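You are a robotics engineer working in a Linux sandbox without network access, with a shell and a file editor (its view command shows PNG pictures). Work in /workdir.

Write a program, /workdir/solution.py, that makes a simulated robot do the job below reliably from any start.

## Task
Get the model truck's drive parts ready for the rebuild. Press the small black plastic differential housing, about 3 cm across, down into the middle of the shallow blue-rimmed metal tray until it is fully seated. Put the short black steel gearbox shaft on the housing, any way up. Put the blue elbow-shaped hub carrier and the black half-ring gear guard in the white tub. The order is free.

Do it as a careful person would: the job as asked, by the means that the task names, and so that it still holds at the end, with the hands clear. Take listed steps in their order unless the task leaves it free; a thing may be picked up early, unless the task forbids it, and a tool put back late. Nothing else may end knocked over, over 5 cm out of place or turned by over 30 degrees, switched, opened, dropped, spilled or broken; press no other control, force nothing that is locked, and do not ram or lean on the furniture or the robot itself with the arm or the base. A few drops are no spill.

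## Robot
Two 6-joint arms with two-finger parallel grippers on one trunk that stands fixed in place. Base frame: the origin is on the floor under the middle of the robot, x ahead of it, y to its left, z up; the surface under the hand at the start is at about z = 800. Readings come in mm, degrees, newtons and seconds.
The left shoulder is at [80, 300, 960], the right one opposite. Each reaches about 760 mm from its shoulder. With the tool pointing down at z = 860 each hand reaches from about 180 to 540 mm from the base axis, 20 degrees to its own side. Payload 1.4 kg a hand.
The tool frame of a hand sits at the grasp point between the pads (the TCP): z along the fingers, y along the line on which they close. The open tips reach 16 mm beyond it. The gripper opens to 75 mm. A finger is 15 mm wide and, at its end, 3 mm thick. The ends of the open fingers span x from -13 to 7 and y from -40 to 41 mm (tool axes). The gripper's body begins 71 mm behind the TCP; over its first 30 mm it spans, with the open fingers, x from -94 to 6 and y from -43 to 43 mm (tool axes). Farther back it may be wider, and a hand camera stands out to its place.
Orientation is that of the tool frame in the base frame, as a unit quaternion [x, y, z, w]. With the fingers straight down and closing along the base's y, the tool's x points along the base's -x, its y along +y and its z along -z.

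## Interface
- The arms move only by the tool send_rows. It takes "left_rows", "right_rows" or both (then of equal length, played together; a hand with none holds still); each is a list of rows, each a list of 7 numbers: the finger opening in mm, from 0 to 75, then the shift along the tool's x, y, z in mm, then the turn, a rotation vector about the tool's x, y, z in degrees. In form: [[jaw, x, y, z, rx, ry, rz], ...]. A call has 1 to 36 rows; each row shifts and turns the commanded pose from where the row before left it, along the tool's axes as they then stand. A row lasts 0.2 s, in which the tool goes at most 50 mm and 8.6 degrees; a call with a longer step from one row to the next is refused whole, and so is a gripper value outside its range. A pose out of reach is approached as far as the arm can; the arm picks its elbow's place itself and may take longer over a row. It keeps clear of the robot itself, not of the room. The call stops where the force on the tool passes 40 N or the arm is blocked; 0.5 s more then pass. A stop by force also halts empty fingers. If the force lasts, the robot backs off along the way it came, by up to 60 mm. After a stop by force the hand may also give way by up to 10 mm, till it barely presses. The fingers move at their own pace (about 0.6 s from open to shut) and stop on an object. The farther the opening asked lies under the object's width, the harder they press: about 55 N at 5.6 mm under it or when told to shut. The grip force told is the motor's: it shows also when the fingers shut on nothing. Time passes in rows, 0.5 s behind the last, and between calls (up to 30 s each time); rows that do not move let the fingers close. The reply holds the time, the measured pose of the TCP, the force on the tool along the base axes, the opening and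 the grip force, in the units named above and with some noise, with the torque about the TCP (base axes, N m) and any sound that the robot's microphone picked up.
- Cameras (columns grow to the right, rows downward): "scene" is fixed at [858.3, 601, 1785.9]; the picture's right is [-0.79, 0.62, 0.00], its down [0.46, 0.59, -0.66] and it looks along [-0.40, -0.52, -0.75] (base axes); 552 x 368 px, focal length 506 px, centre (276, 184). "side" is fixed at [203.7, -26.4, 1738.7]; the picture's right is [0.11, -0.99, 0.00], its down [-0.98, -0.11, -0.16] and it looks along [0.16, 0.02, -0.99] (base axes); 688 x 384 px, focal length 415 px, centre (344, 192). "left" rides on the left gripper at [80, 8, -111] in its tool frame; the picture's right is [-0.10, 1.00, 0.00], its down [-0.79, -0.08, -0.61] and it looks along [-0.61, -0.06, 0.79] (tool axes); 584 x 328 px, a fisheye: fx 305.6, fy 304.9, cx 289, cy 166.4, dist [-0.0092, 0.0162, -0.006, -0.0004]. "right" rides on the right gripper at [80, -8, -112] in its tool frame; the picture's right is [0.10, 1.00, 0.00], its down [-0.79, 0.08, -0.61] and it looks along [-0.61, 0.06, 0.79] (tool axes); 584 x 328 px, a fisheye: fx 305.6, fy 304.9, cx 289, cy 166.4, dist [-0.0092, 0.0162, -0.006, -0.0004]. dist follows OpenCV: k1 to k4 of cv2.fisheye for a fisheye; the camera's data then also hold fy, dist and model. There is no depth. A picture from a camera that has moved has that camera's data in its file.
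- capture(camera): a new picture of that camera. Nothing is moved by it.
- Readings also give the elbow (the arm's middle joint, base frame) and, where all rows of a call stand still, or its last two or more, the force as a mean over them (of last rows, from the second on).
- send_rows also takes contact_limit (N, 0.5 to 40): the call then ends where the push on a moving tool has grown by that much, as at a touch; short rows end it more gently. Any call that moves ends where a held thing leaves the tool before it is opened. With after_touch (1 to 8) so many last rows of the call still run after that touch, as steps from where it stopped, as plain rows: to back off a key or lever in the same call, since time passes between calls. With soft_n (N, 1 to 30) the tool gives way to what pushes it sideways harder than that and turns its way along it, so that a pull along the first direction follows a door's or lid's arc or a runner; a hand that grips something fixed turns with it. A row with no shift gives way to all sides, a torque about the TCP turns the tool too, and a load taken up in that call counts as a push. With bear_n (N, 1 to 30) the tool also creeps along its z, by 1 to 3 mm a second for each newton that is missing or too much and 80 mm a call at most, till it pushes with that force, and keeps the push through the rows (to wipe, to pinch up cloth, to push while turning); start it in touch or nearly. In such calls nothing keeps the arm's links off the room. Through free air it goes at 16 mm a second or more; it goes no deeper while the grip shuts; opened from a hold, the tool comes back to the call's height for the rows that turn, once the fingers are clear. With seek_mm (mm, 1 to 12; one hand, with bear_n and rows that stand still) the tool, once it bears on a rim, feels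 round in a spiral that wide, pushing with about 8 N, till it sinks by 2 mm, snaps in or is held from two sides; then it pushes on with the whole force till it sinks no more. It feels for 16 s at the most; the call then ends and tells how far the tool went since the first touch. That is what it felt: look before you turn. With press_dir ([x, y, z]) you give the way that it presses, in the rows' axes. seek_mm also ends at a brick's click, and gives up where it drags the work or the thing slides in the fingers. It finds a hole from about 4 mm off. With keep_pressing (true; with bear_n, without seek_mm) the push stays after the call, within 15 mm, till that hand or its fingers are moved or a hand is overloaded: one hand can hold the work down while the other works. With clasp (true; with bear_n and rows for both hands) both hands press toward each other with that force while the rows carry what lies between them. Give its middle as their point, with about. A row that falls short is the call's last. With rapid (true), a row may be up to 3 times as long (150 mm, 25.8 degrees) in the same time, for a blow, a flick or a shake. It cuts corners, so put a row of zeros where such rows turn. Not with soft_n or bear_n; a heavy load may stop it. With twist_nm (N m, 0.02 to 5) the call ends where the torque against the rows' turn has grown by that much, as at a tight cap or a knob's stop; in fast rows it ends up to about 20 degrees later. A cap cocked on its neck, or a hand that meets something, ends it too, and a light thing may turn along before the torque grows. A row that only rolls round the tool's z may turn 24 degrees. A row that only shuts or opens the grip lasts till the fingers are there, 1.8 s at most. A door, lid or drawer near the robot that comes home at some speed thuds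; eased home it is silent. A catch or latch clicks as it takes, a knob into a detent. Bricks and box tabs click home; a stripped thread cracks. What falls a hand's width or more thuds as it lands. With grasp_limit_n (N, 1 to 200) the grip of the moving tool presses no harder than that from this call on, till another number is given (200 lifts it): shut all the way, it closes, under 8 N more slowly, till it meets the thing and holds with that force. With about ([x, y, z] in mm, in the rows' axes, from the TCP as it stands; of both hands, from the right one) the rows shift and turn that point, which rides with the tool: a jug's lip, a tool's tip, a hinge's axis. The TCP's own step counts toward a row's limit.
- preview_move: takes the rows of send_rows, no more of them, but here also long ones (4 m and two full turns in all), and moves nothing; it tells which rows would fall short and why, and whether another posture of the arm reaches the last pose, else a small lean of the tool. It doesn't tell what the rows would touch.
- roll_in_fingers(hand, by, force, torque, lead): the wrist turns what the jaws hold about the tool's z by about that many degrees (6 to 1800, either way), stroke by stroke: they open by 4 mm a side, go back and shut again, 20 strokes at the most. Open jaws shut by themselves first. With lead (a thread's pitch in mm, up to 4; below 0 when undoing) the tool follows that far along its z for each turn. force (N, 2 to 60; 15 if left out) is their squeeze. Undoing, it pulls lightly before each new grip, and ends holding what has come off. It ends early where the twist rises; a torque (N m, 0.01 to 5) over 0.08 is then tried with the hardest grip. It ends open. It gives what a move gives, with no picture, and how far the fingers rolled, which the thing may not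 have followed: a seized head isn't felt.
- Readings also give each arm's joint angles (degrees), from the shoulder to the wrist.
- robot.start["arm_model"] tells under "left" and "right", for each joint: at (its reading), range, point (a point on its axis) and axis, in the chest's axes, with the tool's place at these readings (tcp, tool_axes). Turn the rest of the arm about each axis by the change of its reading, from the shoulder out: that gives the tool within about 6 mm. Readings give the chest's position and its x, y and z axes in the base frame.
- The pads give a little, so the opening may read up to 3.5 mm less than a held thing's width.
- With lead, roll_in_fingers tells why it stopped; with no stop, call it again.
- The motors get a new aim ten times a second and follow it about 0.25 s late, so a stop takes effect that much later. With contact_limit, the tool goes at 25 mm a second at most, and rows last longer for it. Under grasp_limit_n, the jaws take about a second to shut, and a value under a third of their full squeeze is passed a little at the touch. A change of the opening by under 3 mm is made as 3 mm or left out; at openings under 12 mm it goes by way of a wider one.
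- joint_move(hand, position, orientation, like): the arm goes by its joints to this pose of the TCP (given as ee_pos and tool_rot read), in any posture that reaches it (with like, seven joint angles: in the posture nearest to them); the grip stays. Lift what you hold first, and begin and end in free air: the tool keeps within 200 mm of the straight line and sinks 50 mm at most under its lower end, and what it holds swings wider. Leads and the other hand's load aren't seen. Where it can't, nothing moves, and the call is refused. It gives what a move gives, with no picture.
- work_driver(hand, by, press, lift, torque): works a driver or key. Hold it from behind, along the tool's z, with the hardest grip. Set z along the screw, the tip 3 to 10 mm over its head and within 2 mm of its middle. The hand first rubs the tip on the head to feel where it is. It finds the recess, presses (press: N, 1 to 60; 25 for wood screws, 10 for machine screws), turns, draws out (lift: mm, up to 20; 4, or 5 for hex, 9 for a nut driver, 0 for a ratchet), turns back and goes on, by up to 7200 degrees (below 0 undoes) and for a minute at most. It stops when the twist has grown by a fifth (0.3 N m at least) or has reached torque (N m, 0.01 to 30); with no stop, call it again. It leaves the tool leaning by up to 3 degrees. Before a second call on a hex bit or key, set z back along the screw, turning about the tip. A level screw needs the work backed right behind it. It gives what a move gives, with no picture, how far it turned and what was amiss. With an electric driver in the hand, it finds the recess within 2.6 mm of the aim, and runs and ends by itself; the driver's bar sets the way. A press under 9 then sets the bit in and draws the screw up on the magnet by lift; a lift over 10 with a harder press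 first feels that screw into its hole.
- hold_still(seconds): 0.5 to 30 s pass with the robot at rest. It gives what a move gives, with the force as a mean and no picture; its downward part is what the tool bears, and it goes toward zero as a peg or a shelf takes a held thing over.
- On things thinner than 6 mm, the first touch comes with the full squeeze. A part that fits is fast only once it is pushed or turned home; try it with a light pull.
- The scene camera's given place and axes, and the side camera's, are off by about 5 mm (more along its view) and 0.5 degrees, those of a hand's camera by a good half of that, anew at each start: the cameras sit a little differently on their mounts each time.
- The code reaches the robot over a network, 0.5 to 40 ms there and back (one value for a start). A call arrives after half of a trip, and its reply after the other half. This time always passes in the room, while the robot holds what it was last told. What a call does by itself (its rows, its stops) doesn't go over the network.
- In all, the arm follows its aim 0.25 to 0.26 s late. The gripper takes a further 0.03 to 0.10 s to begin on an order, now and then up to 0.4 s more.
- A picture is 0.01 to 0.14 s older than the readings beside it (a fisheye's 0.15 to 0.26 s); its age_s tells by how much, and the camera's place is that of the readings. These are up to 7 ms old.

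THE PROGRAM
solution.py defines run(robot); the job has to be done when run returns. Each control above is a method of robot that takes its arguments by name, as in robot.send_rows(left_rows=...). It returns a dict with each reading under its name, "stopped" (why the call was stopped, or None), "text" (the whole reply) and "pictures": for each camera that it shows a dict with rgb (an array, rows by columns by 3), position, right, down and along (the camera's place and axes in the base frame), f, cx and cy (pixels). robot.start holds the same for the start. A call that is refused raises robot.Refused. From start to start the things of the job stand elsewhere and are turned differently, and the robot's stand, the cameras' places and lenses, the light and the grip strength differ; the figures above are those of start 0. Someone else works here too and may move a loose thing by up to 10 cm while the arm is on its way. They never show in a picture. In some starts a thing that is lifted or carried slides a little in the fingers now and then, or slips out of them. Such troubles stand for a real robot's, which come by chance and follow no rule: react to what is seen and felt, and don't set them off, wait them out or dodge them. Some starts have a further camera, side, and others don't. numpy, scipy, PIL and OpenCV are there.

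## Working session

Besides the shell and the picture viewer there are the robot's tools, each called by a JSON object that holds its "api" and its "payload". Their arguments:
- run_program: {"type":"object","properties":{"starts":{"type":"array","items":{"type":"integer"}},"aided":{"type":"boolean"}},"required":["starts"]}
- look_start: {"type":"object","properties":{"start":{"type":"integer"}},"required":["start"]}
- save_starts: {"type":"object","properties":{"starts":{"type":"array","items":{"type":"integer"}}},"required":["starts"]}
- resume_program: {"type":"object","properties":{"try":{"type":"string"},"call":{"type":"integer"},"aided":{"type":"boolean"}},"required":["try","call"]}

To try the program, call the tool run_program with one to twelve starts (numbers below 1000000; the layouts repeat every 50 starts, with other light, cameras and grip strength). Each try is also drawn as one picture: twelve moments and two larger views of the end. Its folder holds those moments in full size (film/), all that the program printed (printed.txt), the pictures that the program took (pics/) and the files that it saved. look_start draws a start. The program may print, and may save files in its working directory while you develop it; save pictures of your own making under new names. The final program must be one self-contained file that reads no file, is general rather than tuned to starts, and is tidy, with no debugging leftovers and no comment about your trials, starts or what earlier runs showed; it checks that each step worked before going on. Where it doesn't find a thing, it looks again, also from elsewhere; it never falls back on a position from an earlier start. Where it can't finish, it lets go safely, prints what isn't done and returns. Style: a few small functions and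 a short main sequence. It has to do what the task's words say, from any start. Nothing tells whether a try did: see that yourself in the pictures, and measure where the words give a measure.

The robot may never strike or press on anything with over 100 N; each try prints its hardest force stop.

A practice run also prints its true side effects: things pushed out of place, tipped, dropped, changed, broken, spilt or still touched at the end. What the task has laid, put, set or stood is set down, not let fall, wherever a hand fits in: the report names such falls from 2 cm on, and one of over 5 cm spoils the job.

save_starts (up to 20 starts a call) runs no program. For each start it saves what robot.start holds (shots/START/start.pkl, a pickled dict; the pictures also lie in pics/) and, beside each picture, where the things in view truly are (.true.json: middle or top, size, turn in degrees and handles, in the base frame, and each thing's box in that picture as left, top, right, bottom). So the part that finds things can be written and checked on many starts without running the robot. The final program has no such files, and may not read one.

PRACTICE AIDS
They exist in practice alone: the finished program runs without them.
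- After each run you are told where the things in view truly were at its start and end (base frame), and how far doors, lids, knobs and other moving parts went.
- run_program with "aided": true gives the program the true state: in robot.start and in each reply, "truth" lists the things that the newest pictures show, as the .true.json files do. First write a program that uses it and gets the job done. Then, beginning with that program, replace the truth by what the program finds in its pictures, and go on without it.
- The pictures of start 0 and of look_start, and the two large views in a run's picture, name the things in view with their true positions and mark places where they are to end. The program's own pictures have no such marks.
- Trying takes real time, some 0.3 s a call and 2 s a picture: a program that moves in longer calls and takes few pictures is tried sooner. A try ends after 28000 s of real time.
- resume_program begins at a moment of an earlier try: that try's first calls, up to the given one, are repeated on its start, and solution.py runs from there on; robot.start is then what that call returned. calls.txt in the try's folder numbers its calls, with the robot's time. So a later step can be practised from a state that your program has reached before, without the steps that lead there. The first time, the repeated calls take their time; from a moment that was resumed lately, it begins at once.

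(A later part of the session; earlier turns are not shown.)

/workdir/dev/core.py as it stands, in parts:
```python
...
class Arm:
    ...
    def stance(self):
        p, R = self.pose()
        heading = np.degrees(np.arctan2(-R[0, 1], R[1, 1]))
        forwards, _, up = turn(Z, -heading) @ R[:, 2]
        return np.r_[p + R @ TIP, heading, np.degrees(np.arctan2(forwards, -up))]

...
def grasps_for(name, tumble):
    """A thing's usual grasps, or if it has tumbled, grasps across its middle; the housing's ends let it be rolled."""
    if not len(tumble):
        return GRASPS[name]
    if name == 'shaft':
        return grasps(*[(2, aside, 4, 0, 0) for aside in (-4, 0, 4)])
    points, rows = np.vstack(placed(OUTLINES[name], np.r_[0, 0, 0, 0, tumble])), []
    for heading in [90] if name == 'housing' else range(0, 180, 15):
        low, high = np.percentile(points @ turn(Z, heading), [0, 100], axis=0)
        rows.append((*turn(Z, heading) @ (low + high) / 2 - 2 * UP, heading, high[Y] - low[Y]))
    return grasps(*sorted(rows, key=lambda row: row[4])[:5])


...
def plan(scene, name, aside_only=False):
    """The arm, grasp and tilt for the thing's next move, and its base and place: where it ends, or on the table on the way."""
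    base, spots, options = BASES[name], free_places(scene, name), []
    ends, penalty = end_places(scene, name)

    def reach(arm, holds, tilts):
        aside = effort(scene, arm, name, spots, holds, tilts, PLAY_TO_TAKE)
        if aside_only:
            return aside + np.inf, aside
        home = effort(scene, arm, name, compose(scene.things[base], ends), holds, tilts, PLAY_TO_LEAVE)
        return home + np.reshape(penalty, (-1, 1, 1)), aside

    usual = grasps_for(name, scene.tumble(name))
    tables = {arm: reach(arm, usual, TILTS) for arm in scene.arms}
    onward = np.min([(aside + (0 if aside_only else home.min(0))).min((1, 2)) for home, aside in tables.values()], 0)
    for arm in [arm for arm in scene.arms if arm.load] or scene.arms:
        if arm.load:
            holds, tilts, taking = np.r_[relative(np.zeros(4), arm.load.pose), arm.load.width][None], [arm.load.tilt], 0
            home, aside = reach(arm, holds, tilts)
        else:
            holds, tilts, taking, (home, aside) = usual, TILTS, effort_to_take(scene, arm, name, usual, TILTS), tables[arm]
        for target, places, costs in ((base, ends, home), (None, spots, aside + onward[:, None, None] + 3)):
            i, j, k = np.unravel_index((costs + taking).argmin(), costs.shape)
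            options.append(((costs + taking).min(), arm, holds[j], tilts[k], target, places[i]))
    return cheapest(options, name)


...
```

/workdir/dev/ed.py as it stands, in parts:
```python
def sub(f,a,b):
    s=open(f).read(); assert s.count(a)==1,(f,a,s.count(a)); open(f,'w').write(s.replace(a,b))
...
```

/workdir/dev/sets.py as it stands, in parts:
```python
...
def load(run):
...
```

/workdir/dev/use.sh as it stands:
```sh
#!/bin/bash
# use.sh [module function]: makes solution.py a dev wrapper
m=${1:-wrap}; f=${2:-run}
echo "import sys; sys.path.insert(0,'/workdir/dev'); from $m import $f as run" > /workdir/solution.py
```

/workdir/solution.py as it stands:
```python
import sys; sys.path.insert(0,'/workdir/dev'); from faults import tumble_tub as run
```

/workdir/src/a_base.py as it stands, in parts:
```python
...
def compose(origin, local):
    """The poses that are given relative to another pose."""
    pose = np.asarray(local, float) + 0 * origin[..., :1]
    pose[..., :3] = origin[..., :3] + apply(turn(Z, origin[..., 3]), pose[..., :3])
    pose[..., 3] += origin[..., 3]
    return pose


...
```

```bash
cd /workdir; cat src/e_job.py
```

```text
# ---------------------------------------------------------------- finding things

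# Stances of the left hand; the right hand's are their mirror images.
PARKED = np.array([290, 390, 940, 20, 0])
SURVEY = np.array([(330, 230, 967, -30, 0), (230, 100, 957, -50, -5), (300, -10, 937, -15, 5), (420, -40, 937, 10, 20),
                   (500, 40, 937, -40, 20), (480, 160, 947, -90, 10), (380, 130, 917, -130, 5), (350, 50, 910, -75, 25),
                   (430, 80, 910, -25, 35), (400, 100, 910, 40, 10), (450, 150, 927, 0, 10), (300, 150, 910, 10, 20)])


def mirrored(arm, stance):
    return stance * [1, SIDE[arm.hand], 1, SIDE[arm.hand], 1]


class Scene:
    """The arms, and what is known about the table."""

    def __init__(self, robot):
        self.arms = [Arm(robot, hand) for hand in SIDE]
        self.things, self.stowed, self.handled, self.clutter = {}, {}, set(), np.zeros((0, 3))
        self.seatings, self.seated_views, self.failures = 0, {}, Counter()

    def loads(self):
        return {arm.load.name: arm.load.pose for arm in self.arms if arm.load}

    def tumble(self, name):
        return {**self.things, **self.loads()}[name][4:]

    def obstacles(self, name=None):
        pieces = [placed(SOLIDS[other], pose) for other, pose in self.things.items() if other != name]
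        if 'tub' in self.things:
            pieces += [placed(SOLIDS[other], compose(self.things['tub'], pose)) for other, pose in self.stowed.items()]
        return np.vstack([self.clutter, *map(edge_points, pieces)])

    def missing(self):
        return [name for name in OUTLINES if name not in [*self.things, *self.stowed, *self.loads()]]

    def in_tray(self, name):
        return 'tray' in self.things and (np.abs(relative(self.things[name], self.things['tray'])[:2]) < [34, 24]).all()


def glide(scene, arm, stance):
    """Takes the hand to a stance by the lowest way that clears everything."""
    arm.recover()
    start, points = arm.stance(), scene.obstacles()
    for height in range(int(TABLE + 45), 950, 15):
        corners = [arm.raised(end, max(height - end[2], 0)) for end in (start, stance)]
        route = arm.route(corners)
        route = route[route[:, 2] > height - 3]
        under = points[distance(points, route) < 55] if len(route) else points[:0]
        if clearance(route, 40, points).min(initial=50) > 18 and under[:, 2].max(initial=0) < route[:, 2].min(initial=height) - 28:
            break
    arm.go([*corners, stance], still=2)


def park(scene, arm):
    if np.linalg.norm((arm.stance() - mirrored(arm, PARKED))[:3]) > 30:
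        glide(scene, arm, mirrored(arm, PARKED))


def travel(scene, arm, stance):
    park(scene, scene.arms[arm is scene.arms[0]])
    glide(scene, arm, stance)


def look_from(scene, arm, stance):
    travel(scene, arm, stance)
    if not arm.load and arm.jaw < 75:
        arm.grip(75)
    return arm.look()


def find_missing(scene, views):
    for name in scene.missing():
        pose = search(views, name, scene.things, TUMBLES.get(name, []) if name in scene.handled else [])
        if pose is not None:
            scene.things[name] = pose
            pose[2] += TRAY_FLOOR * (name != 'tray' and scene.in_tray(name))


def map_clutter(scene, views, points):
    """Notes what else covers the table, and the points that rise above it there."""
    shown = [(view, view.evidence('clutter', scene.things)) for view in views]
    cells = grid(range(150, 830, 8), range(-420, 420, 8), [TABLE])
    cells = cells[mosaic(shown, cells[None])[0][0] > 0.7] + 6 * UP
    points = points[(points[:, 2] > TABLE + 12) & (points[:, 2] < TABLE + 200) & (points[:, 0] > 450)]
    points = points[(distance(points, cells) < 6) & (cKDTree(points).query(points, 3)[0][:, 2] < 12)]
    known = scene.obstacles()
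    scene.clutter = np.vstack([part[distance(part, known) > 10] for part in (cells, points)])


def survey(scene):
    """Looks over the table with both hands, calibrates the arms, and finds the things."""
    views = [look_from(scene, arm, mirrored(arm, stance)) for arm in scene.arms for stance in SURVEY]
    pairs = feature_pairs(views)
    for _ in range(2):
        points, scene.things = calibrate(scene.arms, views, pairs, scene.things), {}
        find_missing(scene, views)
    look_again(scene, OUTLINES)
    map_clutter(scene, views, points)
    TRACE('survey', scene)


def look_again(scene, names):
    """Looks around the busy hand, then from more and more places, till it has found the things. Gives those that stay missing."""
    views, arms = [], sorted(scene.arms, key=lambda arm: arm.stance()[2])
    rounds = [(arm, [vantage(arm, arms[0].stance()[:2] + [0, side]) for side in (-35, 35)]) for arm in arms]
    rounds += [(arm, mirrored(arm, SURVEY[first::2])) for first in (1, 0) for arm in arms[::1 - 2 * first]]
    for arm, stances in rounds:
        if set(names) & set(scene.missing()):
            views += [look_from(scene, arm, stance) for stance in stances]
            find_missing(scene, views)
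    return [name for name in names if name in scene.missing()]


def locate(scene, name, views):
    """Corrects a thing's pose by new pictures. What lies in the tray goes with the tray."""
    old, moved = scene.things[name], [other for other in scene.things if other == name or name == 'tray' and scene.in_tray(other)]
    new, badness = refit(views, name, old, scene.things)
    if badness is None:
        return
    poses = {other: compose(new, relative(scene.things.pop(other), old)) for other in moved}
    if badness > 0.6 or np.linalg.norm((new - old)[:2]) > 10:
        raise Setback(f'the {name} is not where it was')
    scene.things.update(poses, **{name: new})


def inspect(scene, arm, name):
    """Looks down on a thing with this hand and then the other, and corrects its pose."""
    arms = sorted(scene.arms, key=lambda other: other is not arm)
    views = [look_from(scene, other, vantage(other, scene.things[name])) for other in arms]
    locate(scene, name, views)
    return views


# ---------------------------------------------------------------- the job

GRIP_FORCE, PRESS_FORCE = 14, 28
STAGES = (HOVER, 30, 18, 10)


def approach(scene, arm, guide, target, heights):
    """Comes down on a stance in stages; at each, a look at the guiding thing corrects the target."""
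    views = []
    travel(scene, arm, arm.raised(target(), heights[0] + 15))
    for height in heights:
        arm.go(arm.raised(target(), height), step=max(height / 8, 1), still=1)
        if guide:
            views.append(arm.look())
            locate(scene, guide, views)
    if heights[-1] > 10:
        arm.go(arm.raised(target(), 10), step=8)


def let_go(arm, width):
    bottom, arm.load = arm.stance(), None
    arm.grip(min(width + PLAY_TO_LEAVE, 75))
    arm.go(arm.raised(bottom, 20), step=2.5)


def pick(scene, name, arm, grasp, tilt):
    tumble, from_tray = scene.tumble(name), scene.in_tray(name)
    arm.jaw, delicate = min(grasp[4] + PLAY_TO_TAKE, 75), BASES[name] != 'tub'
    scene.failures[arm.hand, *grasp] += 1

    def target():
        return stances_for(scene.things[name], grasp, tilt)[0]

    approach(scene, arm, 'tray' if from_tray else name, target, STAGES if delicate else STAGES[:2])
    scene.handled.add(name)
    arm.land(target(), *((2.5, 2.5) if delicate else (4, 3)))
    arm.steady()
    spot = compose(scene.things.pop(name), grasp[:4])
    ahead = relative(arm.stance()[:4], spot)[X]
    arm.grip(0, grasp_limit_n=GRIP_FORCE)
    above = arm.stance()[Z] - spot[Z]
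    TRACE('gripped', arm, name, grasp, ahead, above)
    badly_held = above > 3.5 or abs(arm.opening - grasp[4]) > 4 if delicate and not len(tumble) else above > 5
    if arm.opening < SHUT or badly_held:
        let_go(arm, grasp[4] + 8)
        raise Setback(f'missed the {name}')
    pose = np.r_[relative(np.zeros(4), grasp[:4]) - [ahead, 0, above, 0], tumble]
    arm.load = Load(name, pose, tilt, max(arm.opening, grasp[4]))
    if from_tray:
        scene.seated_views = {}
    arm.go(arm.raised(arm.stance(), 30), step=8, still=1)
    TRACE('lifted', arm, arm.look())
    scene.failures[arm.hand, *grasp] -= 1


def place(scene, arm, base, pose):
    """Sets the load down at a pose that is given relative to a base, or to the room if there is none."""
    load = arm.load

    def end():
        return compose(scene.things[base], pose) if base else pose

    def target():
        return stances_for(end(), relative(np.zeros(4), load.pose), load.tilt)[0] + [0, 0, 2 * (base == 'tray'), 0, 0]

    if base == 'tub':
        locate(scene, base, [look_from(scene, arm, vantage(arm, scene.things[base]))])
        approach(scene, arm, base, target, [95 - pose[2]])
        arm.land(target(), 4, 4)
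    else:
        approach(scene, arm, 'tray' if base == 'housing' else base, target, STAGES if base else STAGES[1:2])
        arm.land(target(), 1.3 if base else 6, 1.5 if base == 'housing' else 3)
    TRACE('placed', arm, load.name)
    if base == 'tray':
        arm.press(PRESS_FORCE)
        scene.seatings += 1
    rest = compose(arm.stance()[:4], load.pose)
    rest[Z] = TABLE + TUB_FLOOR if base == 'tub' else end()[Z]
    if base == 'tub':
        scene.stowed[load.name] = relative(rest, scene.things[base])
    elif len(rest) == 4 and base != 'housing':
        scene.things[load.name] = rest
    let_go(arm, load.width)
    if base == 'tub':
        arm.go(arm.raised(target(), 95 - pose[2]), step=15)
    TRACE('released', arm, load.name)


def shows_in_tub(scene, arm, name):
    views, seen = inspect(scene, arm, 'tub'), 0
    for view in views:
        mouth = cv2.erode(view.paint(placed(OUTLINES['tub'], scene.things['tub'])), np.ones((9, 9)))
        seen += (mouth * view.free * view.maps[COLOURS[name][0]]).sum()
    TRACE('in tub', name, seen)
    return seen > 40


def check_tub(scene, arm, name):
    """The thing's colour has to show in the tub; if the wall hides it, it must not be anywhere else."""
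    if not shows_in_tub(scene, arm, name):
        pose = scene.stowed.pop(name)
        if look_again(scene, [name]):
            scene.stowed[name] = pose


def check_housing(scene, arm):
    views = inspect(scene, arm, 'tray')
    scene.seated_views = {view.hand: view for view in views}
    locate(scene, 'housing', views)


def check_shaft(scene, arm):
    """Finds the shaft by how the tray has changed since the housing was seated."""
    views = inspect(scene, arm, 'tray')
    pose = shaft_in_tray(views, [changes(scene.seated_views[view.hand], view, scene.things) for view in views], scene.things)
    if pose is not None:
        scene.things['shaft'] = pose


def is_done(scene, name):
    if BASES[name] == 'tub':
        return name in scene.stowed
    if name not in scene.things or BASES[name] not in scene.things or len(scene.tumble(name)):
        return False
    x, y, z, _ = relative(scene.things[name], scene.things[BASES[name]])
    return scene.seated_views and np.hypot(x, y) < 3 + min(scene.seatings, 4) if name == 'housing' else z > 7


def find(scene, name):
    """Makes sure that the thing and its base are known. What is not on the table may lie in the tub or the tray."""
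    if look_again(scene, (name, BASES[name])) == [name]:
        if name == 'shaft':
            check_shaft(scene, scene.arms[0])
        elif BASES[name] == 'tub' and shows_in_tub(scene, scene.arms[0], name):
            scene.stowed[name] = np.array([0, 0, TUB_FLOOR, 0])
    for lost in {name, BASES[name]} & set(scene.missing()):
        raise DeadEnd(f'cannot see the {lost}')


def rescue(scene, name):
    """Puts a tumbled housing or a fallen shaft on bare table, and rolls the housing towards upright on the way."""
    if not scene.loads():
        arm, grasp, tilt, new_tilt = plan_rescue(scene, name)
        pick(scene, name, arm, grasp, tilt)
        arm.load = arm.load._replace(tilt=new_tilt)
    put_aside(scene)


def advance(scene, name):
    """Brings the thing one move nearer to its place, and checks how it has come to lie."""
    find(scene, name)
    if is_done(scene, name):
        return
    if not scene.loads() and not len(scene.tumble(name)) and is_hemmed_in(scene, name):
        scene.things[name] = np.r_[scene.things[name], 0, 0]
    if BASES[name] != 'tub' and len(scene.tumble(name)):
        return rescue(scene, name)
    if not scene.loads():
        pick(scene, name, *plan(scene, name)[:3])
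    arm, _, _, base, pose = plan(scene, name)
    place(scene, arm, base, pose)
    if base == 'tub':
        check_tub(scene, arm, name)
    elif base == 'tray':
        check_housing(scene, arm)
    elif base == 'housing':
        check_shaft(scene, arm)


def put_aside(scene):
    for arm in scene.arms:
        if arm.load:
            place(scene, arm, None, plan(scene, arm.load.name, aside_only=True)[-1])


def withdraw(scene):
    for arm in scene.arms:
        park(scene, arm)


def attempt(scene, step, *details):
    """Runs a step with both arms in a known state. Gives what set it back, or None."""
    try:
        for arm in scene.arms:
            arm.recover()
        step(scene, *details)
    except Exception as setback:
        TRACE('setback', setback)
        print(setback)
        return setback


def insist(scene, step):
    return not all(attempt(scene, step) for _ in range(3))


def work_on(scene, name):
    for _ in range(6):
        waits = name == 'shaft' and not is_done(scene, 'housing')
        if waits or is_done(scene, name) or isinstance(attempt(scene, advance, name), DeadEnd):
            break
    insist(scene, put_aside)


def run(robot):
    scene = Scene(robot)
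    if insist(scene, survey):
        for name in 3 * ('guard', 'carrier', 'housing', 'shaft'):
            work_on(scene, name)
    insist(scene, withdraw)
    for name in BASES:
        print(f'The {name} is', 'in its place.' if is_done(scene, name) else 'NOT in its place.')
```

```bash
cd /workdir; cat dev/wrap.py; cat dev/sum.py; cat dev/build.py; cat dev/final.py; python dev/build.py; dev/use.sh faults shaft_off; cat solution.py
```

```text
"""dev wrapper: logs, truth comparison"""
import sys; sys.path.insert(0,'/workdir/dev')
import build, core, pickle, time, traceback, numpy as np
from kin import Logged
np.set_printoptions(suppress=True,linewidth=220,precision=1)
TN={'tub':('screw tub',0),'tray':('blue parts tray top',0),'carrier':('blue hub carrier',0),'guard':('gear guard',0),'housing':('differential housing',-45),'shaft':('gearbox shaft',-62)}
def truth(r):
    T={t['name']+(' top' if 'top' in t else ''):t for t in r.get('truth',[])}; out={}
    for k,(n,dy) in TN.items():
        if n in T: t=T[n]; P=t.get('centre',t.get('top')); out[k]=np.array([P[0],P[1],t['foot_top_z'][0] if 'centre' in t else P[2]-2,t['yaw']+dy,t.get('tilt',0)],float)
    if 'shaft' in out: out['shaft'][:4]=core.compose(out['shaft'][:4],[0,.75,0,0])
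    return out
class Robot(Logged):
    def __init__(s,r): super().__init__(r); s.T=truth(r.start); s.n=0; s.pics=0; s.last=r.start
    def __getattr__(s,n):
        f=Logged.__getattr__(s,n)
        def g(**k):
            r=f(**k); s.n+=1
            s.T.update(truth(r))
            if n=='capture': s.pics+=1
            else:
                s.last=r
                ex=[l for l in r['text'].split('\n') if not l.startswith(('t:','left','right','chest'))and l.strip()]
                if ex and (r['stopped'] or any(w in ' '.join(ex) for w in ('ound','lick','hud'))): print('  !',s.n,r['stopped'],' '.join(ex)[:200])
            return r
        return g
def err(robot,name,p):
    if name not in robot.T or p is None: return ''
    t=robot.T[name]; e=p[:4]-t[:4]; e[3]=core.wrap(e[3]) if name!='tub' else 0
    return f'err {e} tilt {t[4]:.0f}'
def tracer(robot):
    def T(k,*a):
        tag=f'c{robot.n} p{robot.pics-1}'
        if k=='survey':
            sc=robot.scene=a[0]; print(tag,'survey',*[f'{n} {(p[:4]-robot.T[n][:4])[:2] if robot.T else p}' for n,p in sc.things.items()]); robot.note(kind='survey',things=dict(sc.things),clutter=sc.clutter)
        elif k=='calibrate': robot.note(kind='cal',errors=a[0])
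        elif k=='search': print(tag,'search',a[0],'%.2f'%a[1],a[2],err(robot,a[0],a[2])) if robot.pics>24 or a[1]>.2 else None
        elif k=='plan': print(tag,'PLAN',a[0],round(a[1],1),a[2].hand,*a[3:])
        elif k=='refit':
            print(tag,' refit',a[0],'s %.2f'%a[3],err(robot,a[0],a[2])); robot.note(kind='refit',name=a[0],start=a[1],pose=a[2],truth=dict(robot.T),things=dict(robot.scene.things))
        elif k=='setback':
            if not isinstance(a[0],core.Setback): print('EXC',traceback.format_exc()[-700:])
        elif k=='land': print(tag,' land',np.array(a))
        elif k=='gripped': print(tag,' gripped b%.0f'%a[0].q[2],a[0].opening,np.array(a[3:]),inhand(robot,a[0],a[1],core.relative(np.zeros(4),a[2])-[a[3],0,a[4],0]))
        elif k=='pressed': print(tag,' pressed %.0f'%a[1],robot.last[a[0].hand+'_force'])
        elif k=='lifted': robot.note(kind='lifted',load=tuple(a[0].load)); print(tag,' lifted',a[0].opening,inhand(robot,a[0],a[0].load.name,a[0].load.pose))
        elif k=='placed': robot.note(kind='placed',load=tuple(a[0].load),stance=a[0].stance()); print(tag,' placed b%.0f'%a[0].q[2],a[0].opening,inhand(robot,a[0],a[1],a[0].load.pose))
        elif k=='released' and robot.T:
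            b=core.BASES[a[1]]; robot.note(kind='released',name=a[1],truth=dict(robot.T))
            print(tag,' released',a[1],'rel',core.relative(robot.T[a[1]][:4],robot.T[b][:4]),'tilt',robot.T[a[1]][4])
        elif k=='shaft': robot.note(kind='shaft',things=dict(robot.scene.things)); print(tag,' shaft seat %.2f beside %.2f'%a[:2],core.relative(a[2],robot.scene.things['tray'])[[0,1,3]],'true',core.relative(robot.T['shaft'][:4],robot.T['tray'][:4]) if robot.T else '')
        else: print(tag,' ',k,*a)
    return T
def inhand(robot,arm,name,pose):
    if name not in robot.T: return ''
    e=core.relative(robot.T[name][:4],arm.stance()[:4])-pose[:4]; e[3]=core.wrap(e[3]); return f'{e} tilt {robot.T[name][4]:.0f}'
def run(robot,main=None):
    sys.stdout=open('trace.txt','w',buffering=1); robot=Robot(robot); core.TRACE=tracer(robot); t0=time.time()
    try: (main or core.run)(robot)
    except Exception: traceback.print_exc(file=sys.stdout)
    finally: robot.save(); print('calls',robot.n,'pics',robot.pics,'t',robot.last['t'],'real %.0f'%(time.time()-t0))
import sys,glob,re
for d in sorted(sum([glob.glob(f'/workdir/runs/{a}*') for a in sys.argv[1:]],[])):
    print('==',d.split('/')[-1]); out=''
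    for l in open(d+'/trace.txt'):
        l=re.sub(r'\s+',' ',l).strip().replace('[ ','[').replace(' ]',']').replace('. ',' ').replace('.]',']'); m=re.match(r'(c\d+) p\d+ (.*)',l)
        if not m:
            if 'is in its place' not in l: out+='\n  * '+(l[:110] if l.startswith('!') else l[:200])
            continue
        c,l=m.groups(); w=l.split()
        if w[0]=='refit':
            if float(w[3])>.45: out+=f' | BAD {c} {l}'
        elif w[0]=='land': out+=' L'
        elif w[0]=='PLAN': t=re.search(r'\] (\d+) (\w+) \[(.*)\]',l); out+=f'\n {c} {w[1]} {w[2]} {w[3][0]} t{t[1]} {t[2]}'+(' z'+t[3].split()[2] if t[2]=='tub' else '') if t else '\n '+l
        elif w[0] in('survey','lifted'): pass
        elif w[0]=='pressed': out+=' press '+w[1]
        else: out+=' | '+l.replace('gripped','G').replace('placed','P').replace('released ','').replace(' tilt ',' t')
    print(out.strip('\n'))
import glob
open('/workdir/dev/core.py','w').write(''.join(open(f).read() for f in sorted(glob.glob('/workdir/src/*.py'))))
"""writes the self-contained solution.py"""
import glob,re
s=''.join(open(f).read() for f in sorted(glob.glob('/workdir/src/*.py')))
s=''.join(l for l in s.splitlines(True) if not re.match(r'\s*TRACE\(',l))
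assert 'TRACE' not in s
open('/workdir/solution.py','w').write(s); compile(s,'solution.py','exec'); print(len(s.splitlines()),'lines')
import sys; sys.path.insert(0,'/workdir/dev'); from faults import shaft_off as run
```

{"api": "run_program", "payload": {"starts": [24,25,29,39], "aided": true}}

```text
start 24: the program ran to its end; ended at 229 s after 121 calls; force stops 0; side effects: none; picture: runs/045_start24/film.png
truly, at the start (base frame, mm): differential housing middle [435.0, 11.0, 806.0], turned -37.0 degrees; blue parts tray top [578.0, 23.0, 802.0], turned 55.0 degrees; gearbox shaft middle [291.0, -68.0, 805.0], turned 155.0 degrees; blue hub carrier middle [347.0, -29.0, 808.0], turned 100.0 degrees; screw tub middle [565.0, -147.0, 834.0], turned 177.0 degrees; gear guard middle [511.0, 161.0, 810.0], turned -62.0 degrees; 8 mm socket screw middle [565.0, 324.0, 804.0], turned -90.0 degrees; swollen battery pack middle [575.0, -300.0, 815.0], turned -85.0 degrees; wire offcut middle [580.0, 265.0, 804.0], turned -90.0 degrees; front right wheel hub middle [567.0, 409.0, 854.0], turned to 0.0 degrees (shut 0.0, open 360.0); wire offcut middle [620.0, 246.0, 804.0], turned -90.0 degrees; outer pack socket middle [626.0, 308.0, 806.0], turned -16.0 degrees; black battery lead middle [643.0, 386.0, 852.0]; red battery lead middle [649.0, 384.0, 853.0]; wire offcut middle [562.0, 511.0, 804.0], turned -90.0 degrees; slanted shim middle [675.0, 360.0, 804.0], turned -108.0 degrees
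truly, at the end (base frame, mm): differential housing middle [578.0, 21.0, 808.0], turned 22.0 degrees; blue parts tray top [578.0, 23.0, 802.0], turned 55.0 degrees; gearbox shaft middle [581.0, 26.0, 820.0], turned -140.0 degrees; blue hub carrier middle [347.0, -29.0, 808.0], turned 100.0 degrees; screw tub middle [565.0, -147.0, 834.0], turned 177.0 degrees; gear guard middle [511.0, 161.0, 810.0], turned -62.0 degrees; front right wheel hub middle [567.0, 409.0, 854.0], turned to 0.0 degrees (shut 0.0, open 360.0); swollen battery pack middle [575.0, -300.0, 815.0], turned -85.0 degrees; wire offcut middle [580.0, 265.0, 804.0], turned -90.0 degrees; black battery lead middle [643.0, 386.0, 852.0]; red battery lead middle [649.0, 384.0, 853.0]; black power lead middle [644.0, 484.0, 873.0]; outer pack socket middle [626.0, 308.0, 806.0], turned -16.0 degrees; red power lead middle [649.0, 477.0, 877.0]; wire offcut middle [620.0, 246.0, 804.0], turned -90.0 degrees; red power lead middle [657.0, 506.0, 884.0]
truly, parts that move: front right wheel hub turns from 0 (shut) to 360 (open) degrees: 0 at the start, 0 to 0 on the way, 0 at the end; steering wheel turns from -35 (shut) to 35 (open) degrees: -0 at the start, -0 to -0 on the way, -0 at the end; transmitter power switch slides from 0 (shut) to 8 (open) mm: 0 at the start, 0 to 0 on the way, 0 at the end; outer battery door turns from 0 (shut) to 90 (open) degrees: 90 at the start, 90 to 90 on the way, 90 at the end; throttle trigger slides from 0 (shut) to 12 (open) mm: -0 at the start, -0 to -0 on the way, -0 at the end

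start 25: the program ran to its end; ended at 449 s after 268 calls; force stops 0; side effects: none; picture: runs/045_start25/film.png
truly, at the start (base frame, mm): differential housing middle [352.0, 171.0, 806.0], turned 137.0 degrees; blue parts tray top [615.0, 69.0, 802.0], turned 102.0 degrees; gearbox shaft middle [403.0, 101.0, 805.0], turned 76.0 degrees; blue hub carrier middle [358.0, -42.0, 808.0], turned 56.0 degrees; screw tub middle [571.0, -91.0, 834.0], turned -109.0 degrees; gear guard middle [621.0, 195.0, 810.0], turned 175.0 degrees; swollen battery pack middle [575.0, -250.0, 815.0], turned -85.0 degrees; wire offcut middle [580.0, 315.0, 804.0], turned -90.0 degrees; front right wheel hub middle [567.0, 459.0, 854.0], turned to 0.0 degrees (shut 0.0, open 360.0); outer pack socket middle [626.0, 358.0, 806.0], turned -16.0 degrees; black battery lead middle [643.0, 436.0, 852.0]; red battery lead middle [649.0, 434.0, 853.0]; slanted shim middle [675.0, 410.0, 804.0], turned -108.0 degrees; wide wedge shim middle [681.0, 393.0, 804.0], turned -90.0 degrees; open tin of tip tinner middle [695.0, -265.0, 805.0], turned -90.0 degrees; wire offcut middle [562.0, 561.0, 804.0], turned -90.0 degrees
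truly, at the end (base frame, mm): differential housing middle [629.0, 86.0, 815.0], turned 59.0 degrees; blue parts tray top [618.0, 81.0, 802.0], turned 103.0 degrees; gearbox shaft middle [403.0, 101.0, 805.0], turned 76.0 degrees; blue hub carrier middle [358.0, -42.0, 808.0], turned 56.0 degrees; screw tub middle [571.0, -91.0, 834.0], turned -109.0 degrees; gear guard middle [621.0, 195.0, 810.0], turned 175.0 degrees; front right wheel hub middle [567.0, 459.0, 854.0], turned to 0.0 degrees (shut 0.0, open 360.0); 8 mm socket screw middle [565.0, 374.0, 804.0], turned -90.0 degrees; wire offcut middle [580.0, 315.0, 804.0], turned -90.0 degrees; swollen battery pack middle [575.0, -250.0, 815.0], turned -85.0 degrees; outer pack socket middle [626.0, 358.0, 806.0], turned -16.0 degrees; black battery lead middle [643.0, 436.0, 852.0]; wire offcut middle [620.0, 296.0, 804.0], turned -90.0 degrees; red battery lead middle [649.0, 434.0, 853.0]; black power lead middle [644.0, 534.0, 873.0]; red power lead middle [649.0, 527.0, 877.0]
truly, parts that move: front right wheel hub turns from 0 (shut) to 360 (open) degrees: 0 at the start, 0 to 0 on the way, 0 at the end; steering wheel turns from -35 (shut) to 35 (open) degrees: -0 at the start, -0 to -0 on the way, -0 at the end; transmitter power switch slides from 0 (shut) to 8 (open) mm: 0 at the start, 0 to 0 on the way, 0 at the end; throttle trigger slides from 0 (shut) to 12 (open) mm: -0 at the start, -0 to -0 on the way, -0 at the end; outer battery door turns from 0 (shut) to 90 (open) degrees: 90 at the start, 90 to 90 on the way, 90 at the end

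start 29: the program ran to its end; ended at 448 s after 240 calls; force stops 0; side effects: none; picture: runs/045_start29/film.png
truly, at the start (base frame, mm): differential housing middle [346.0, 71.0, 806.0], turned 176.0 degrees; blue parts tray top [542.0, 35.0, 802.0], turned 75.0 degrees; gearbox shaft middle [363.0, -56.0, 805.0], turned -135.0 degrees; blue hub carrier middle [233.0, 35.0, 808.0], turned -23.0 degrees; screw tub middle [483.0, -122.0, 834.0], turned -104.0 degrees; gear guard middle [546.0, 127.0, 810.0], turned 41.0 degrees; swollen battery pack middle [525.0, -300.0, 815.0], turned -85.0 degrees; 8 mm socket screw middle [515.0, 324.0, 804.0], turned -90.0 degrees; wire offcut middle [530.0, 265.0, 804.0], turned -90.0 degrees; outer pack socket middle [576.0, 308.0, 806.0], turned -16.0 degrees; wire offcut middle [570.0, 246.0, 804.0], turned -90.0 degrees; black battery lead middle [593.0, 386.0, 852.0]; red battery lead middle [599.0, 384.0, 853.0]; slanted shim middle [625.0, 360.0, 804.0], turned -108.0 degrees; wire offcut middle [512.0, 511.0, 804.0], turned -90.0 degrees; wide wedge shim middle [631.0, 343.0, 804.0], turned -90.0 degrees
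truly, at the end (base frame, mm): differential housing middle [540.0, 35.0, 808.0], turned -139.0 degrees; blue parts tray top [540.0, 36.0, 802.0], turned 77.0 degrees; gearbox shaft middle [537.0, 36.0, 819.0], turned -57.0 degrees; blue hub carrier middle [233.0, 35.0, 808.0], turned -23.0 degrees; screw tub middle [483.0, -122.0, 834.0], turned -104.0 degrees; gear guard middle [546.0, 127.0, 810.0], turned 41.0 degrees; swollen battery pack middle [525.0, -300.0, 815.0], turned -85.0 degrees; wire offcut middle [530.0, 265.0, 804.0], turned -90.0 degrees; black battery lead middle [593.0, 386.0, 852.0]; red battery lead middle [599.0, 384.0, 853.0]; red power lead middle [599.0, 477.0, 877.0]; outer pack socket middle [576.0, 308.0, 806.0], turned -16.0 degrees; red power lead middle [607.0, 506.0, 884.0]; wire offcut middle [570.0, 246.0, 804.0], turned -90.0 degrees; outer battery door middle [566.0, 557.0, 818.0], turned to 90.0 degrees (shut 0.0, open 90.0); yellow motor lead middle [602.0, 547.0, 883.0]
truly, parts that move: front right wheel hub turns from 0 (shut) to 360 (open) degrees: 0 at the start, 0 to 0 on the way, 0 at the end; steering wheel turns from -35 (shut) to 35 (open) degrees: -0 at the start, -0 to -0 on the way, -0 at the end; transmitter power switch slides from 0 (shut) to 8 (open) mm: 0 at the start, 0 to 0 on the way, 0 at the end; outer battery door turns from 0 (shut) to 90 (open) degrees: 90 at the start, 90 to 90 on the way, 90 at the end; throttle trigger slides from 0 (shut) to 12 (open) mm: -0 at the start, -0 to -0 on the way, -0 at the end

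start 39: the program ran to its end; ended at 456 s after 238 calls; force stops 0; side effects: none; picture: runs/045_start39/film.png
truly, at the start (base frame, mm): differential housing middle [368.0, 133.0, 806.0], turned -35.0 degrees; blue parts tray top [547.0, 25.0, 802.0], turned -1.0 degrees; gearbox shaft middle [410.0, 42.0, 805.0], turned -21.0 degrees; blue hub carrier middle [327.0, -111.0, 808.0], turned -128.0 degrees; screw tub middle [541.0, -125.0, 834.0], turned -118.0 degrees; gear guard middle [540.0, 171.0, 810.0], turned 161.0 degrees; swollen battery pack middle [575.0, -300.0, 815.0], turned -85.0 degrees; front right wheel hub middle [567.0, 409.0, 854.0], turned to 0.0 degrees (shut 0.0, open 360.0); wire offcut middle [580.0, 265.0, 804.0], turned -90.0 degrees; outer pack socket middle [626.0, 308.0, 806.0], turned -16.0 degrees; wire offcut middle [620.0, 246.0, 804.0], turned -90.0 degrees; balance plug middle [608.0, 438.0, 847.0], turned -90.0 degrees; black battery lead middle [643.0, 386.0, 852.0]; red battery lead middle [649.0, 384.0, 853.0]; wire offcut middle [562.0, 511.0, 804.0], turned -90.0 degrees; slanted shim middle [675.0, 360.0, 804.0], turned -108.0 degrees
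truly, at the end (base frame, mm): differential housing middle [544.0, 26.0, 808.0], turned -32.0 degrees; blue parts tray top [544.0, 27.0, 802.0], turned -2.0 degrees; gearbox shaft middle [542.0, 24.0, 820.0], turned 102.0 degrees; blue hub carrier middle [327.0, -111.0, 808.0], turned -128.0 degrees; screw tub middle [459.0, -82.0, 834.0], turned -119.0 degrees; gear guard middle [540.0, 171.0, 810.0], turned 161.0 degrees; 8 mm socket screw middle [565.0, 324.0, 804.0], turned -90.0 degrees; swollen battery pack middle [575.0, -300.0, 815.0], turned -85.0 degrees; balance plug middle [608.0, 438.0, 847.0], turned -90.0 degrees; wire offcut middle [580.0, 265.0, 804.0], turned -90.0 degrees; black battery lead middle [643.0, 386.0, 852.0]; red battery lead middle [649.0, 384.0, 853.0]; black power lead middle [644.0, 484.0, 873.0]; outer pack socket middle [626.0, 308.0, 806.0], turned -16.0 degrees; red power lead middle [649.0, 477.0, 877.0]; front outer door latch middle [642.0, 497.0, 869.0], turned to 0.0 degrees (shut 0.0, open 90.0)
truly, parts that move: front right wheel hub turns from 0 (shut) to 360 (open) degrees: 0 at the start, 0 to 0 on the way, 0 at the end; steering wheel turns from -35 (shut) to 35 (open) degrees: -0 at the start, -0 to -0 on the way, -0 at the end; transmitter power switch slides from 0 (shut) to 8 (open) mm: 0 at the start, 0 to 0 on the way, 0 at the end; front outer door latch turns from 0 (shut) to 90 (open) degrees: 0 at the start, 0 to 0 on the way, 0 at the end; outer battery door turns from 0 (shut) to 90 (open) degrees: 90 at the start, 90 to 90 on the way, 90 at the end; throttle trigger slides from 0 (shut) to 12 (open) mm: -0 at the start, -0 to -0 on the way, -0 at the end
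```

```bash
cd /workdir; python dev/sum.py 045; grep -h EXC -A8 runs/045*/trace.txt | head -30
```

```text
== 045_start24
 c50 housing 3.3 l t34 tray L | G b79 14.8 [-0.8 0.9] [-0.9 0.8 0.3 2.8] t1
 c64 housing 2.1 l t34 tray L L | P b43 13.6 [-0.8 1.2 -4.4 -0.4] t14 press 8 | housing rel [-1.6 -1.1 2 -78] t0.0
 c87 shaft 11.4 l t34 housing L L | G b96 8.6 [0.2 0.4] [-0.4 0.6 -1.8 0.2] t0
 c102 shaft 10.0 l t34 housing
  * FAULT (0, 6.5, 5, 0) L | P b36 8.5 [-1.1 0.7 1.9 -0.1] t0 | shaft rel [0.8 5 13 -179] t0.0 | shaft seat 0.29 beside 0.49 [10 -14 60] true [3.4 -0.9 15 103]
  * calls 121 pics 46 t 229.3 real 291
== 045_start25
 c50 housing 3.8 l t34 tray | BAD c56 refit housing s 1.30 err [73 0.4 0.1 -6.3] tilt 0
  * the housing is not where it was | search housing 0.30 None | search housing 0.17 [272.6 169.4 800 460.5] err [-3.4 -0.6 0 2.5] t0
 c66 housing 8.0 r t20 None L | G b43 15.0 [0.5 -1.2] [2.8 -4 -2.7 1.4] t0
 c80 housing 7.1 r t20 None L | P b79 15.0 [3.1 -1.6 -2.3 1.9] t1 | housing rel [35.3 291 0 -25] t0.0
 c86 housing 7.5 r t20 None L | G b79 15.0 [0 -1.1] [3.1 -1.7 -2.2 1.4] t1
 c99 housing 7.1 r t20 None L | P b79 15.0 [3.3 -2.4 -2.1 0.9] t1 | housing rel [36.3 290.8 0 -26] t0.0
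 c105 housing 7.5 r t20 None L | G b78 15.0 [1.1 0.4] [2.5 -1.8 -1.3 2.2] t1
 c118 housing 7.1 r t20 None L | P b79 15.0 [2.1 -2.4 -1.2 2.2] t1 | housing rel [33.1 290.5 0 -25] t0.0
 c124 housing 7.5 r t20 None L | G b80 15.0 [-0.5 -0.1] [3.1 -1.9 -2.5 2.3] t1
 c137 housing 7.1 r t20 None L L L L L | P b79 13.2 [4 -0.8 -7 2] t11 | housing rel [38.2 290.4 0 -26] t0.0
 c147 housing 7.5 r t20 None L | G b78 15.0 [0.9 0.5] [2.3 -1.7 -0.8 2.1] t1
 c160 housing 7.1 r t20 None L | P b79 15.0 [2.1 -1.9 -1 2.2] t1 | housing rel [34.3 291.2 0 -25] t0.0
 c166 housing 7.5 r t20 None L | G b79 15.0 [0.4 -0.9] [3.1 -1.6 -1.9 1.3] t1
 c179 housing 7.1 r t20 None L | P b79 15.0 [3.1 -2.1 -2.2 1.2] t1 | housing rel [33.3 291.4 0 -26] t0.0
 c185 housing 7.5 r t20 None L | G b80 15.0 [0.7 -0.6] [2.5 -1.7 -1.9 1.5] t0
 c198 housing 7.1 r t20 None
  * ! 199 stopped in row 4 (right hand): the held thing left the tool; the commanded pose is now the measured one 
  * right arm: the housing has slipped out | search housing 0.11 [315.3 97.9 800 285.6] err [-1.7 -0.1 0 1.6] t0
 c205 housing 4.9 l t40 tray L | G b129 14.7 [0.2 1.1] [-0.5 1.8 -1.1 0.6] t1
 c219 housing 3.1 l t40 tray
  * ! 223 stopped in row 9 (left hand): the held thing left the tool; the commanded pose is now the measured one s
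  * left arm: the housing has slipped out | search housing 0.20 [608.4 82.2 800 396.3] err [-3.6 3.2 -2 7.3] t0
 c229 housing 14.5 l t45 tray L L L | G b33 14.3 [-0.3 0.1] [1.3 -2 0.6 1] t1
 c246 housing 3.2 l t45 tray
  * the tray is not where it was | search tray 0.08 [615.6 82.9 800 103.8] err [-2.4 1.9 -0 0.8] t0
 c253 housing 3.2 l t45 tray
  * ! 261 stopped in row 5 (left hand): the held thing left the tool; the commanded pose is now the measured one s
  * left arm: the housing has slipped out | search housing 0.25 [632.1 85.7 800 362.9] err [3.1 -0.3 -1 -11.1] t26
 PLAN housing inf left [0.5 -0.5 4.7 90 30.8] -26 -26
  * the housing cannot be brought to the tray
 PLAN housing inf left [0.5 -0.5 4.7 90 30.8] -26 -26
  * the housing cannot be brought to the tray
  * The housing is NOT in its place.
  * The shaft is NOT in its place.
  * calls 268 pics 88 t 448.5 real 557
== 045_start29
 c50 housing 2.5 l t27 tray L | G b110 13.8 [1.4 0.2] [1.2 0.2 -2 2.1] t2
 c64 housing 1.6 l t27 tray L L L L | P b41 13.8 [1.4 0.5 0.3 1.8] t2 press 12 | housing rel [-1.9 -0.5 2 100] t0.0
 c90 shaft 15.4 r t10 None L | G b82 8.7 [-1 0.4] [0.5 -0.4 -0 0.2] t0
 c103 shaft 15.0 r t10 None L | P b69 8.7 [-0.9 -2.1 -0.8 0] t1 | shaft rel [175.6 49.5 -2 95] t0.0
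 c109 shaft 11.7 l t27 housing L | G b87 8.8 [0.9 0.7] [-0.1 1.3 -0.9 -0.1] t1
 c123 shaft 9.6 l t27 housing
  * FAULT (0, -6.5, 5, 0) L L | P b47 8.8 [1.1 1.3 1.9 0.1] t1 | shaft rel [7.3 -15.2 -2 -158] t77.0 | shaft seat -0.22 beside 0.62 [14 6 120] true [11.6 9.6 0 -57]
 PLAN shaft 12.3 left [2 -4 4 180 0] 27 27 L L | G b42 9.5 [-0.1 1.3] [-5.1 5 0.4 -169] t79
 c161 shaft 3.9 l t27 None L | P b86 9.5 [-6.6 5.8 -2.4 -164] t78 | shaft rel [169.9 29.6 -12 -28] t135.0
 c167 housing 3.9 l t27 tray L | G b41 13.8 [1.7 0.7] [2.2 1 1.6 -0.9] t1
 c181 housing 1.6 l t27 tray L | P b41 13.6 [0.8 0.4 1 0] t2 press 12 | housing rel [-1 -0.2 2 99] t0.0 | search shaft 0.18 [369.2 8.3 800 629.1] err [-0.4 1 10 118.1] t135
 c206 shaft 11.2 l t27 housing L | G b85 9.0 [-0 1] [1.1 1.4 -10.5 -113.7] t135
 c220 shaft 8.6 l t27 housing L L | P b47 9.0 [3.1 1.2 -7.4 -113.4] t135 | shaft rel [2.4 -0.5 3 65] t135.0 | shaft seat 0.37 beside 0.29 [12 -6 105] true [-0.9 2.2 5 164]
  * calls 240 pics 80 t 448.3 real 558
== 045_start39
 c50 housing 3.8 l t34 tray L | G b108 15.0 [-0.4 0.3] [-0.7 0.1 -1.5 2.5] t1
 c64 housing 2.9 l t34 tray L | P b37 13.8 [-0.7 -0.1 -4.9 -0.1] t14 press 10 | housing rel [1 -2 2 -67] t0.0
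 c85 shaft 17.4 r t20 None L | G b46 8.6 [1.2 1] [-0.3 -0.8 -0.1 -0.7] t1
 c99 shaft 16.3 r t20 None L | P b77 8.6 [0.4 -0.2 0 -0.7] t0 | shaft rel [-27.2 -170.8 -2 -99] t0.0
 c105 shaft 12.9 l t34 housing L | G b77 9.0 [0.6 0.3] [0.2 -0.3 -0.9 -0.3] t0
 c119 shaft 11.4 l t34 housing
  * FAULT (-3, -7, 5, -15) L L L | P b15 9.0 [-5.1 -5.9 0.2 -0.6] t1 | shaft rel [-13 -18.9 -11 103] t90.0 | shaft seat -0.65 beside 0.76 [-24 -4 105] true [-21.4 2.6 -9 36]
 PLAN shaft 18.9 left [2 -4 4 180 0] 27 27 L | G b33 9.0 [0.2 1] [-7.2 3.5 -10.1 -63.5] t91
 c157 shaft 4.0 l t27 None L | P b92 9.0 [-7.2 4.7 -11.7 -64.2] t92 | shaft rel [-53.5 -156.8 -13 131] t90.0
 c163 housing 6.1 l t40 tray L | G b52 14.7 [-0.8 0.9] [-2.8 -0.4 1 2.6] t1
 c176 housing 2.6 l t40 tray L L L | P b39 13.9 [-2.4 -0.1 -6 -1] t15 press 10 | housing rel [0 0 2 -76] t0.0 | search shaft 0.11 [380.1 28 800 122] err [-0.3 -1.4 11 63] t90
 c205 shaft 12.2 l t34 housing L | G b100 8.5 [-0.2 1] [-2.8 0.5 -11.2 -62.4] t90
 c219 shaft 9.4 l t34 housing L | P b27 8.5 [-3.8 -1.7 -9.4 -62.1] t90 | shaft rel [0.8 -2.7 2 117] t90.0 | shaft seat 0.39 beside 0.47 [8 8 105] true [-2.4 -2.5 4 42]
  * calls 238 pics 80 t 455.7 real 552
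```

```bash
cd /workdir; cat dev/ed.py; python - <<'E'
import sys; sys.path.insert(0,'dev')
from ed import *
sub(J,"    scene.failures[arm.hand, *grasp] -= 1\n","    scene.failures.clear()\n")
sub(J,"self.seatings, self.seated_views, self.failures = 0, {}, Counter()","self.seatings, self.seated_views, self.failures, self.detours = 0, {}, Counter(), Counter()")
sub(J,"    rest = compose(arm.stance()[:4], load.pose)\n","    scene.detours[load.name] += base is None\n    rest = compose(arm.stance()[:4], load.pose)\n")
sub(D,"""    onward = np.min([(aside + (0 if aside_only else home.min(0))).min((1, 2)) for home, aside in tables.values()], 0)
""","""    onward = np.min([(aside + (0 if aside_only else home.min(0))).min((1, 2)) for home, aside in tables.values()], 0)
    onward += 3 * (1 + scene.detours[name])
""")
sub(D,"aside + onward[:, None, None] + 3)","aside + onward[:, None, None])")
sub(D,"for heading in [90] if name == 'housing' else","for heading in (0, 90) if name == 'housing' else")
E
python dev/build.py; sed -n 1,200p runs/045_start25/trace.txt | tail -32 | cut -c1-200
```

```text
def sub(f,a,b):
    s=open(f).read(); assert s.count(a)==1,(f,a,s.count(a)); open(f,'w').write(s.replace(a,b))
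def between(f,a,b,new):
    s=open(f).read(); i=s.index(a); j=s.index(b,i); open(f,'w').write(s[:i]+new+s[j:])
A,B,C,D,J=['/workdir/src/'+n+'.py' for n in('a_base','b_arm','c_see','d_plan','e_job')]
c222 p72  refit tray s 0.13 err [-1.6  1.2 -0.3  1.1] tilt 0
  ! 223 stopped in row 9 (left hand): the held thing left the tool; the commanded pose is now the measured one stopped in row 9 (left hand): the held thing left the tool; the commanded pose is now the
left arm: the housing has slipped out
c229 p74 search housing 0.20 [608.4  82.2 800.  396.3] err [-3.6  3.2 -2.   7.3] tilt 0
c229 p74 PLAN housing 14.5 left [ 4.   1.5  4.5  0.  14.3] 45 tray [  0.   0.   2. 270.]
c232 p75  refit tray s 0.14 err [-1.4  0.8 -0.5 -0. ] tilt 0
c234 p76  refit tray s 0.20 err [-2.1  1.1 -0.9  0.2] tilt 0
c236 p77  refit tray s 0.22 err [-1.6  1.2 -1.  -0.2] tilt 0
c238 p78  refit tray s 0.24 err [-1.8  1.2 -0.9 -0.4] tilt 0
c239 p78  land [ 3.8 -1.8  0.6]
c241 p78  land [ 0.2 -0.1  2.8]
c242 p78  land [-1.3  1.1  0.5]
c244 p78  gripped b33 14.3 [-0.3  0.1] [ 1.3 -2.   0.6  1. ] tilt 1
c246 p79  lifted 8.4 [ 11.4   0.1 -12.2  -1. ] tilt 3
c246 p79 PLAN housing 3.2 left [ 3.7  1.5  4.6  0.  14.3] 45 tray [  0.   0.   2. 270.]
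c249 p80  refit tray s 0.14 err [-2.6  1.2 -1.   0.7] tilt 0
the tray is not where it was
c253 p82 search tray 0.08 [615.6  82.9 800.  103.8] err [-2.4  1.9 -0.   0.8] tilt 0
c253 p82 PLAN housing 3.2 left [ 3.7  1.5  4.6  0.  14.3] 45 tray [  0.   0.   2. 270.]
c256 p83  refit tray s 0.16 err [-3.5  1.1 -0.2  1.6] tilt 0
c258 p84  refit tray s 0.24 err [-2.4  1.1 -0.7  1.1] tilt 0
c260 p85  refit tray s 0.24 err [-1.9  1.3 -0.9  1.3] tilt 0
  ! 261 stopped in row 5 (left hand): the held thing left the tool; the commanded pose is now the measured one stopped in row 5 (left hand): the held thing left the tool; the commanded pose is now the
left arm: the housing has slipped out
c267 p87 search housing 0.25 [632.1  85.7 800.  362.9] err [  3.1  -0.3  -1.  -11.1] tilt 26
c267 p87 PLAN housing inf left [ 0.5 -0.5  4.7 90.  30.8] -26 -26
the housing cannot be brought to the tray
c267 p87 PLAN housing inf left [ 0.5 -0.5  4.7 90.  30.8] -26 -26
the housing cannot be brought to the tray
The housing is NOT in its place.
The shaft is NOT in its place.
calls 268 pics 88 t 448.5 real 557
```

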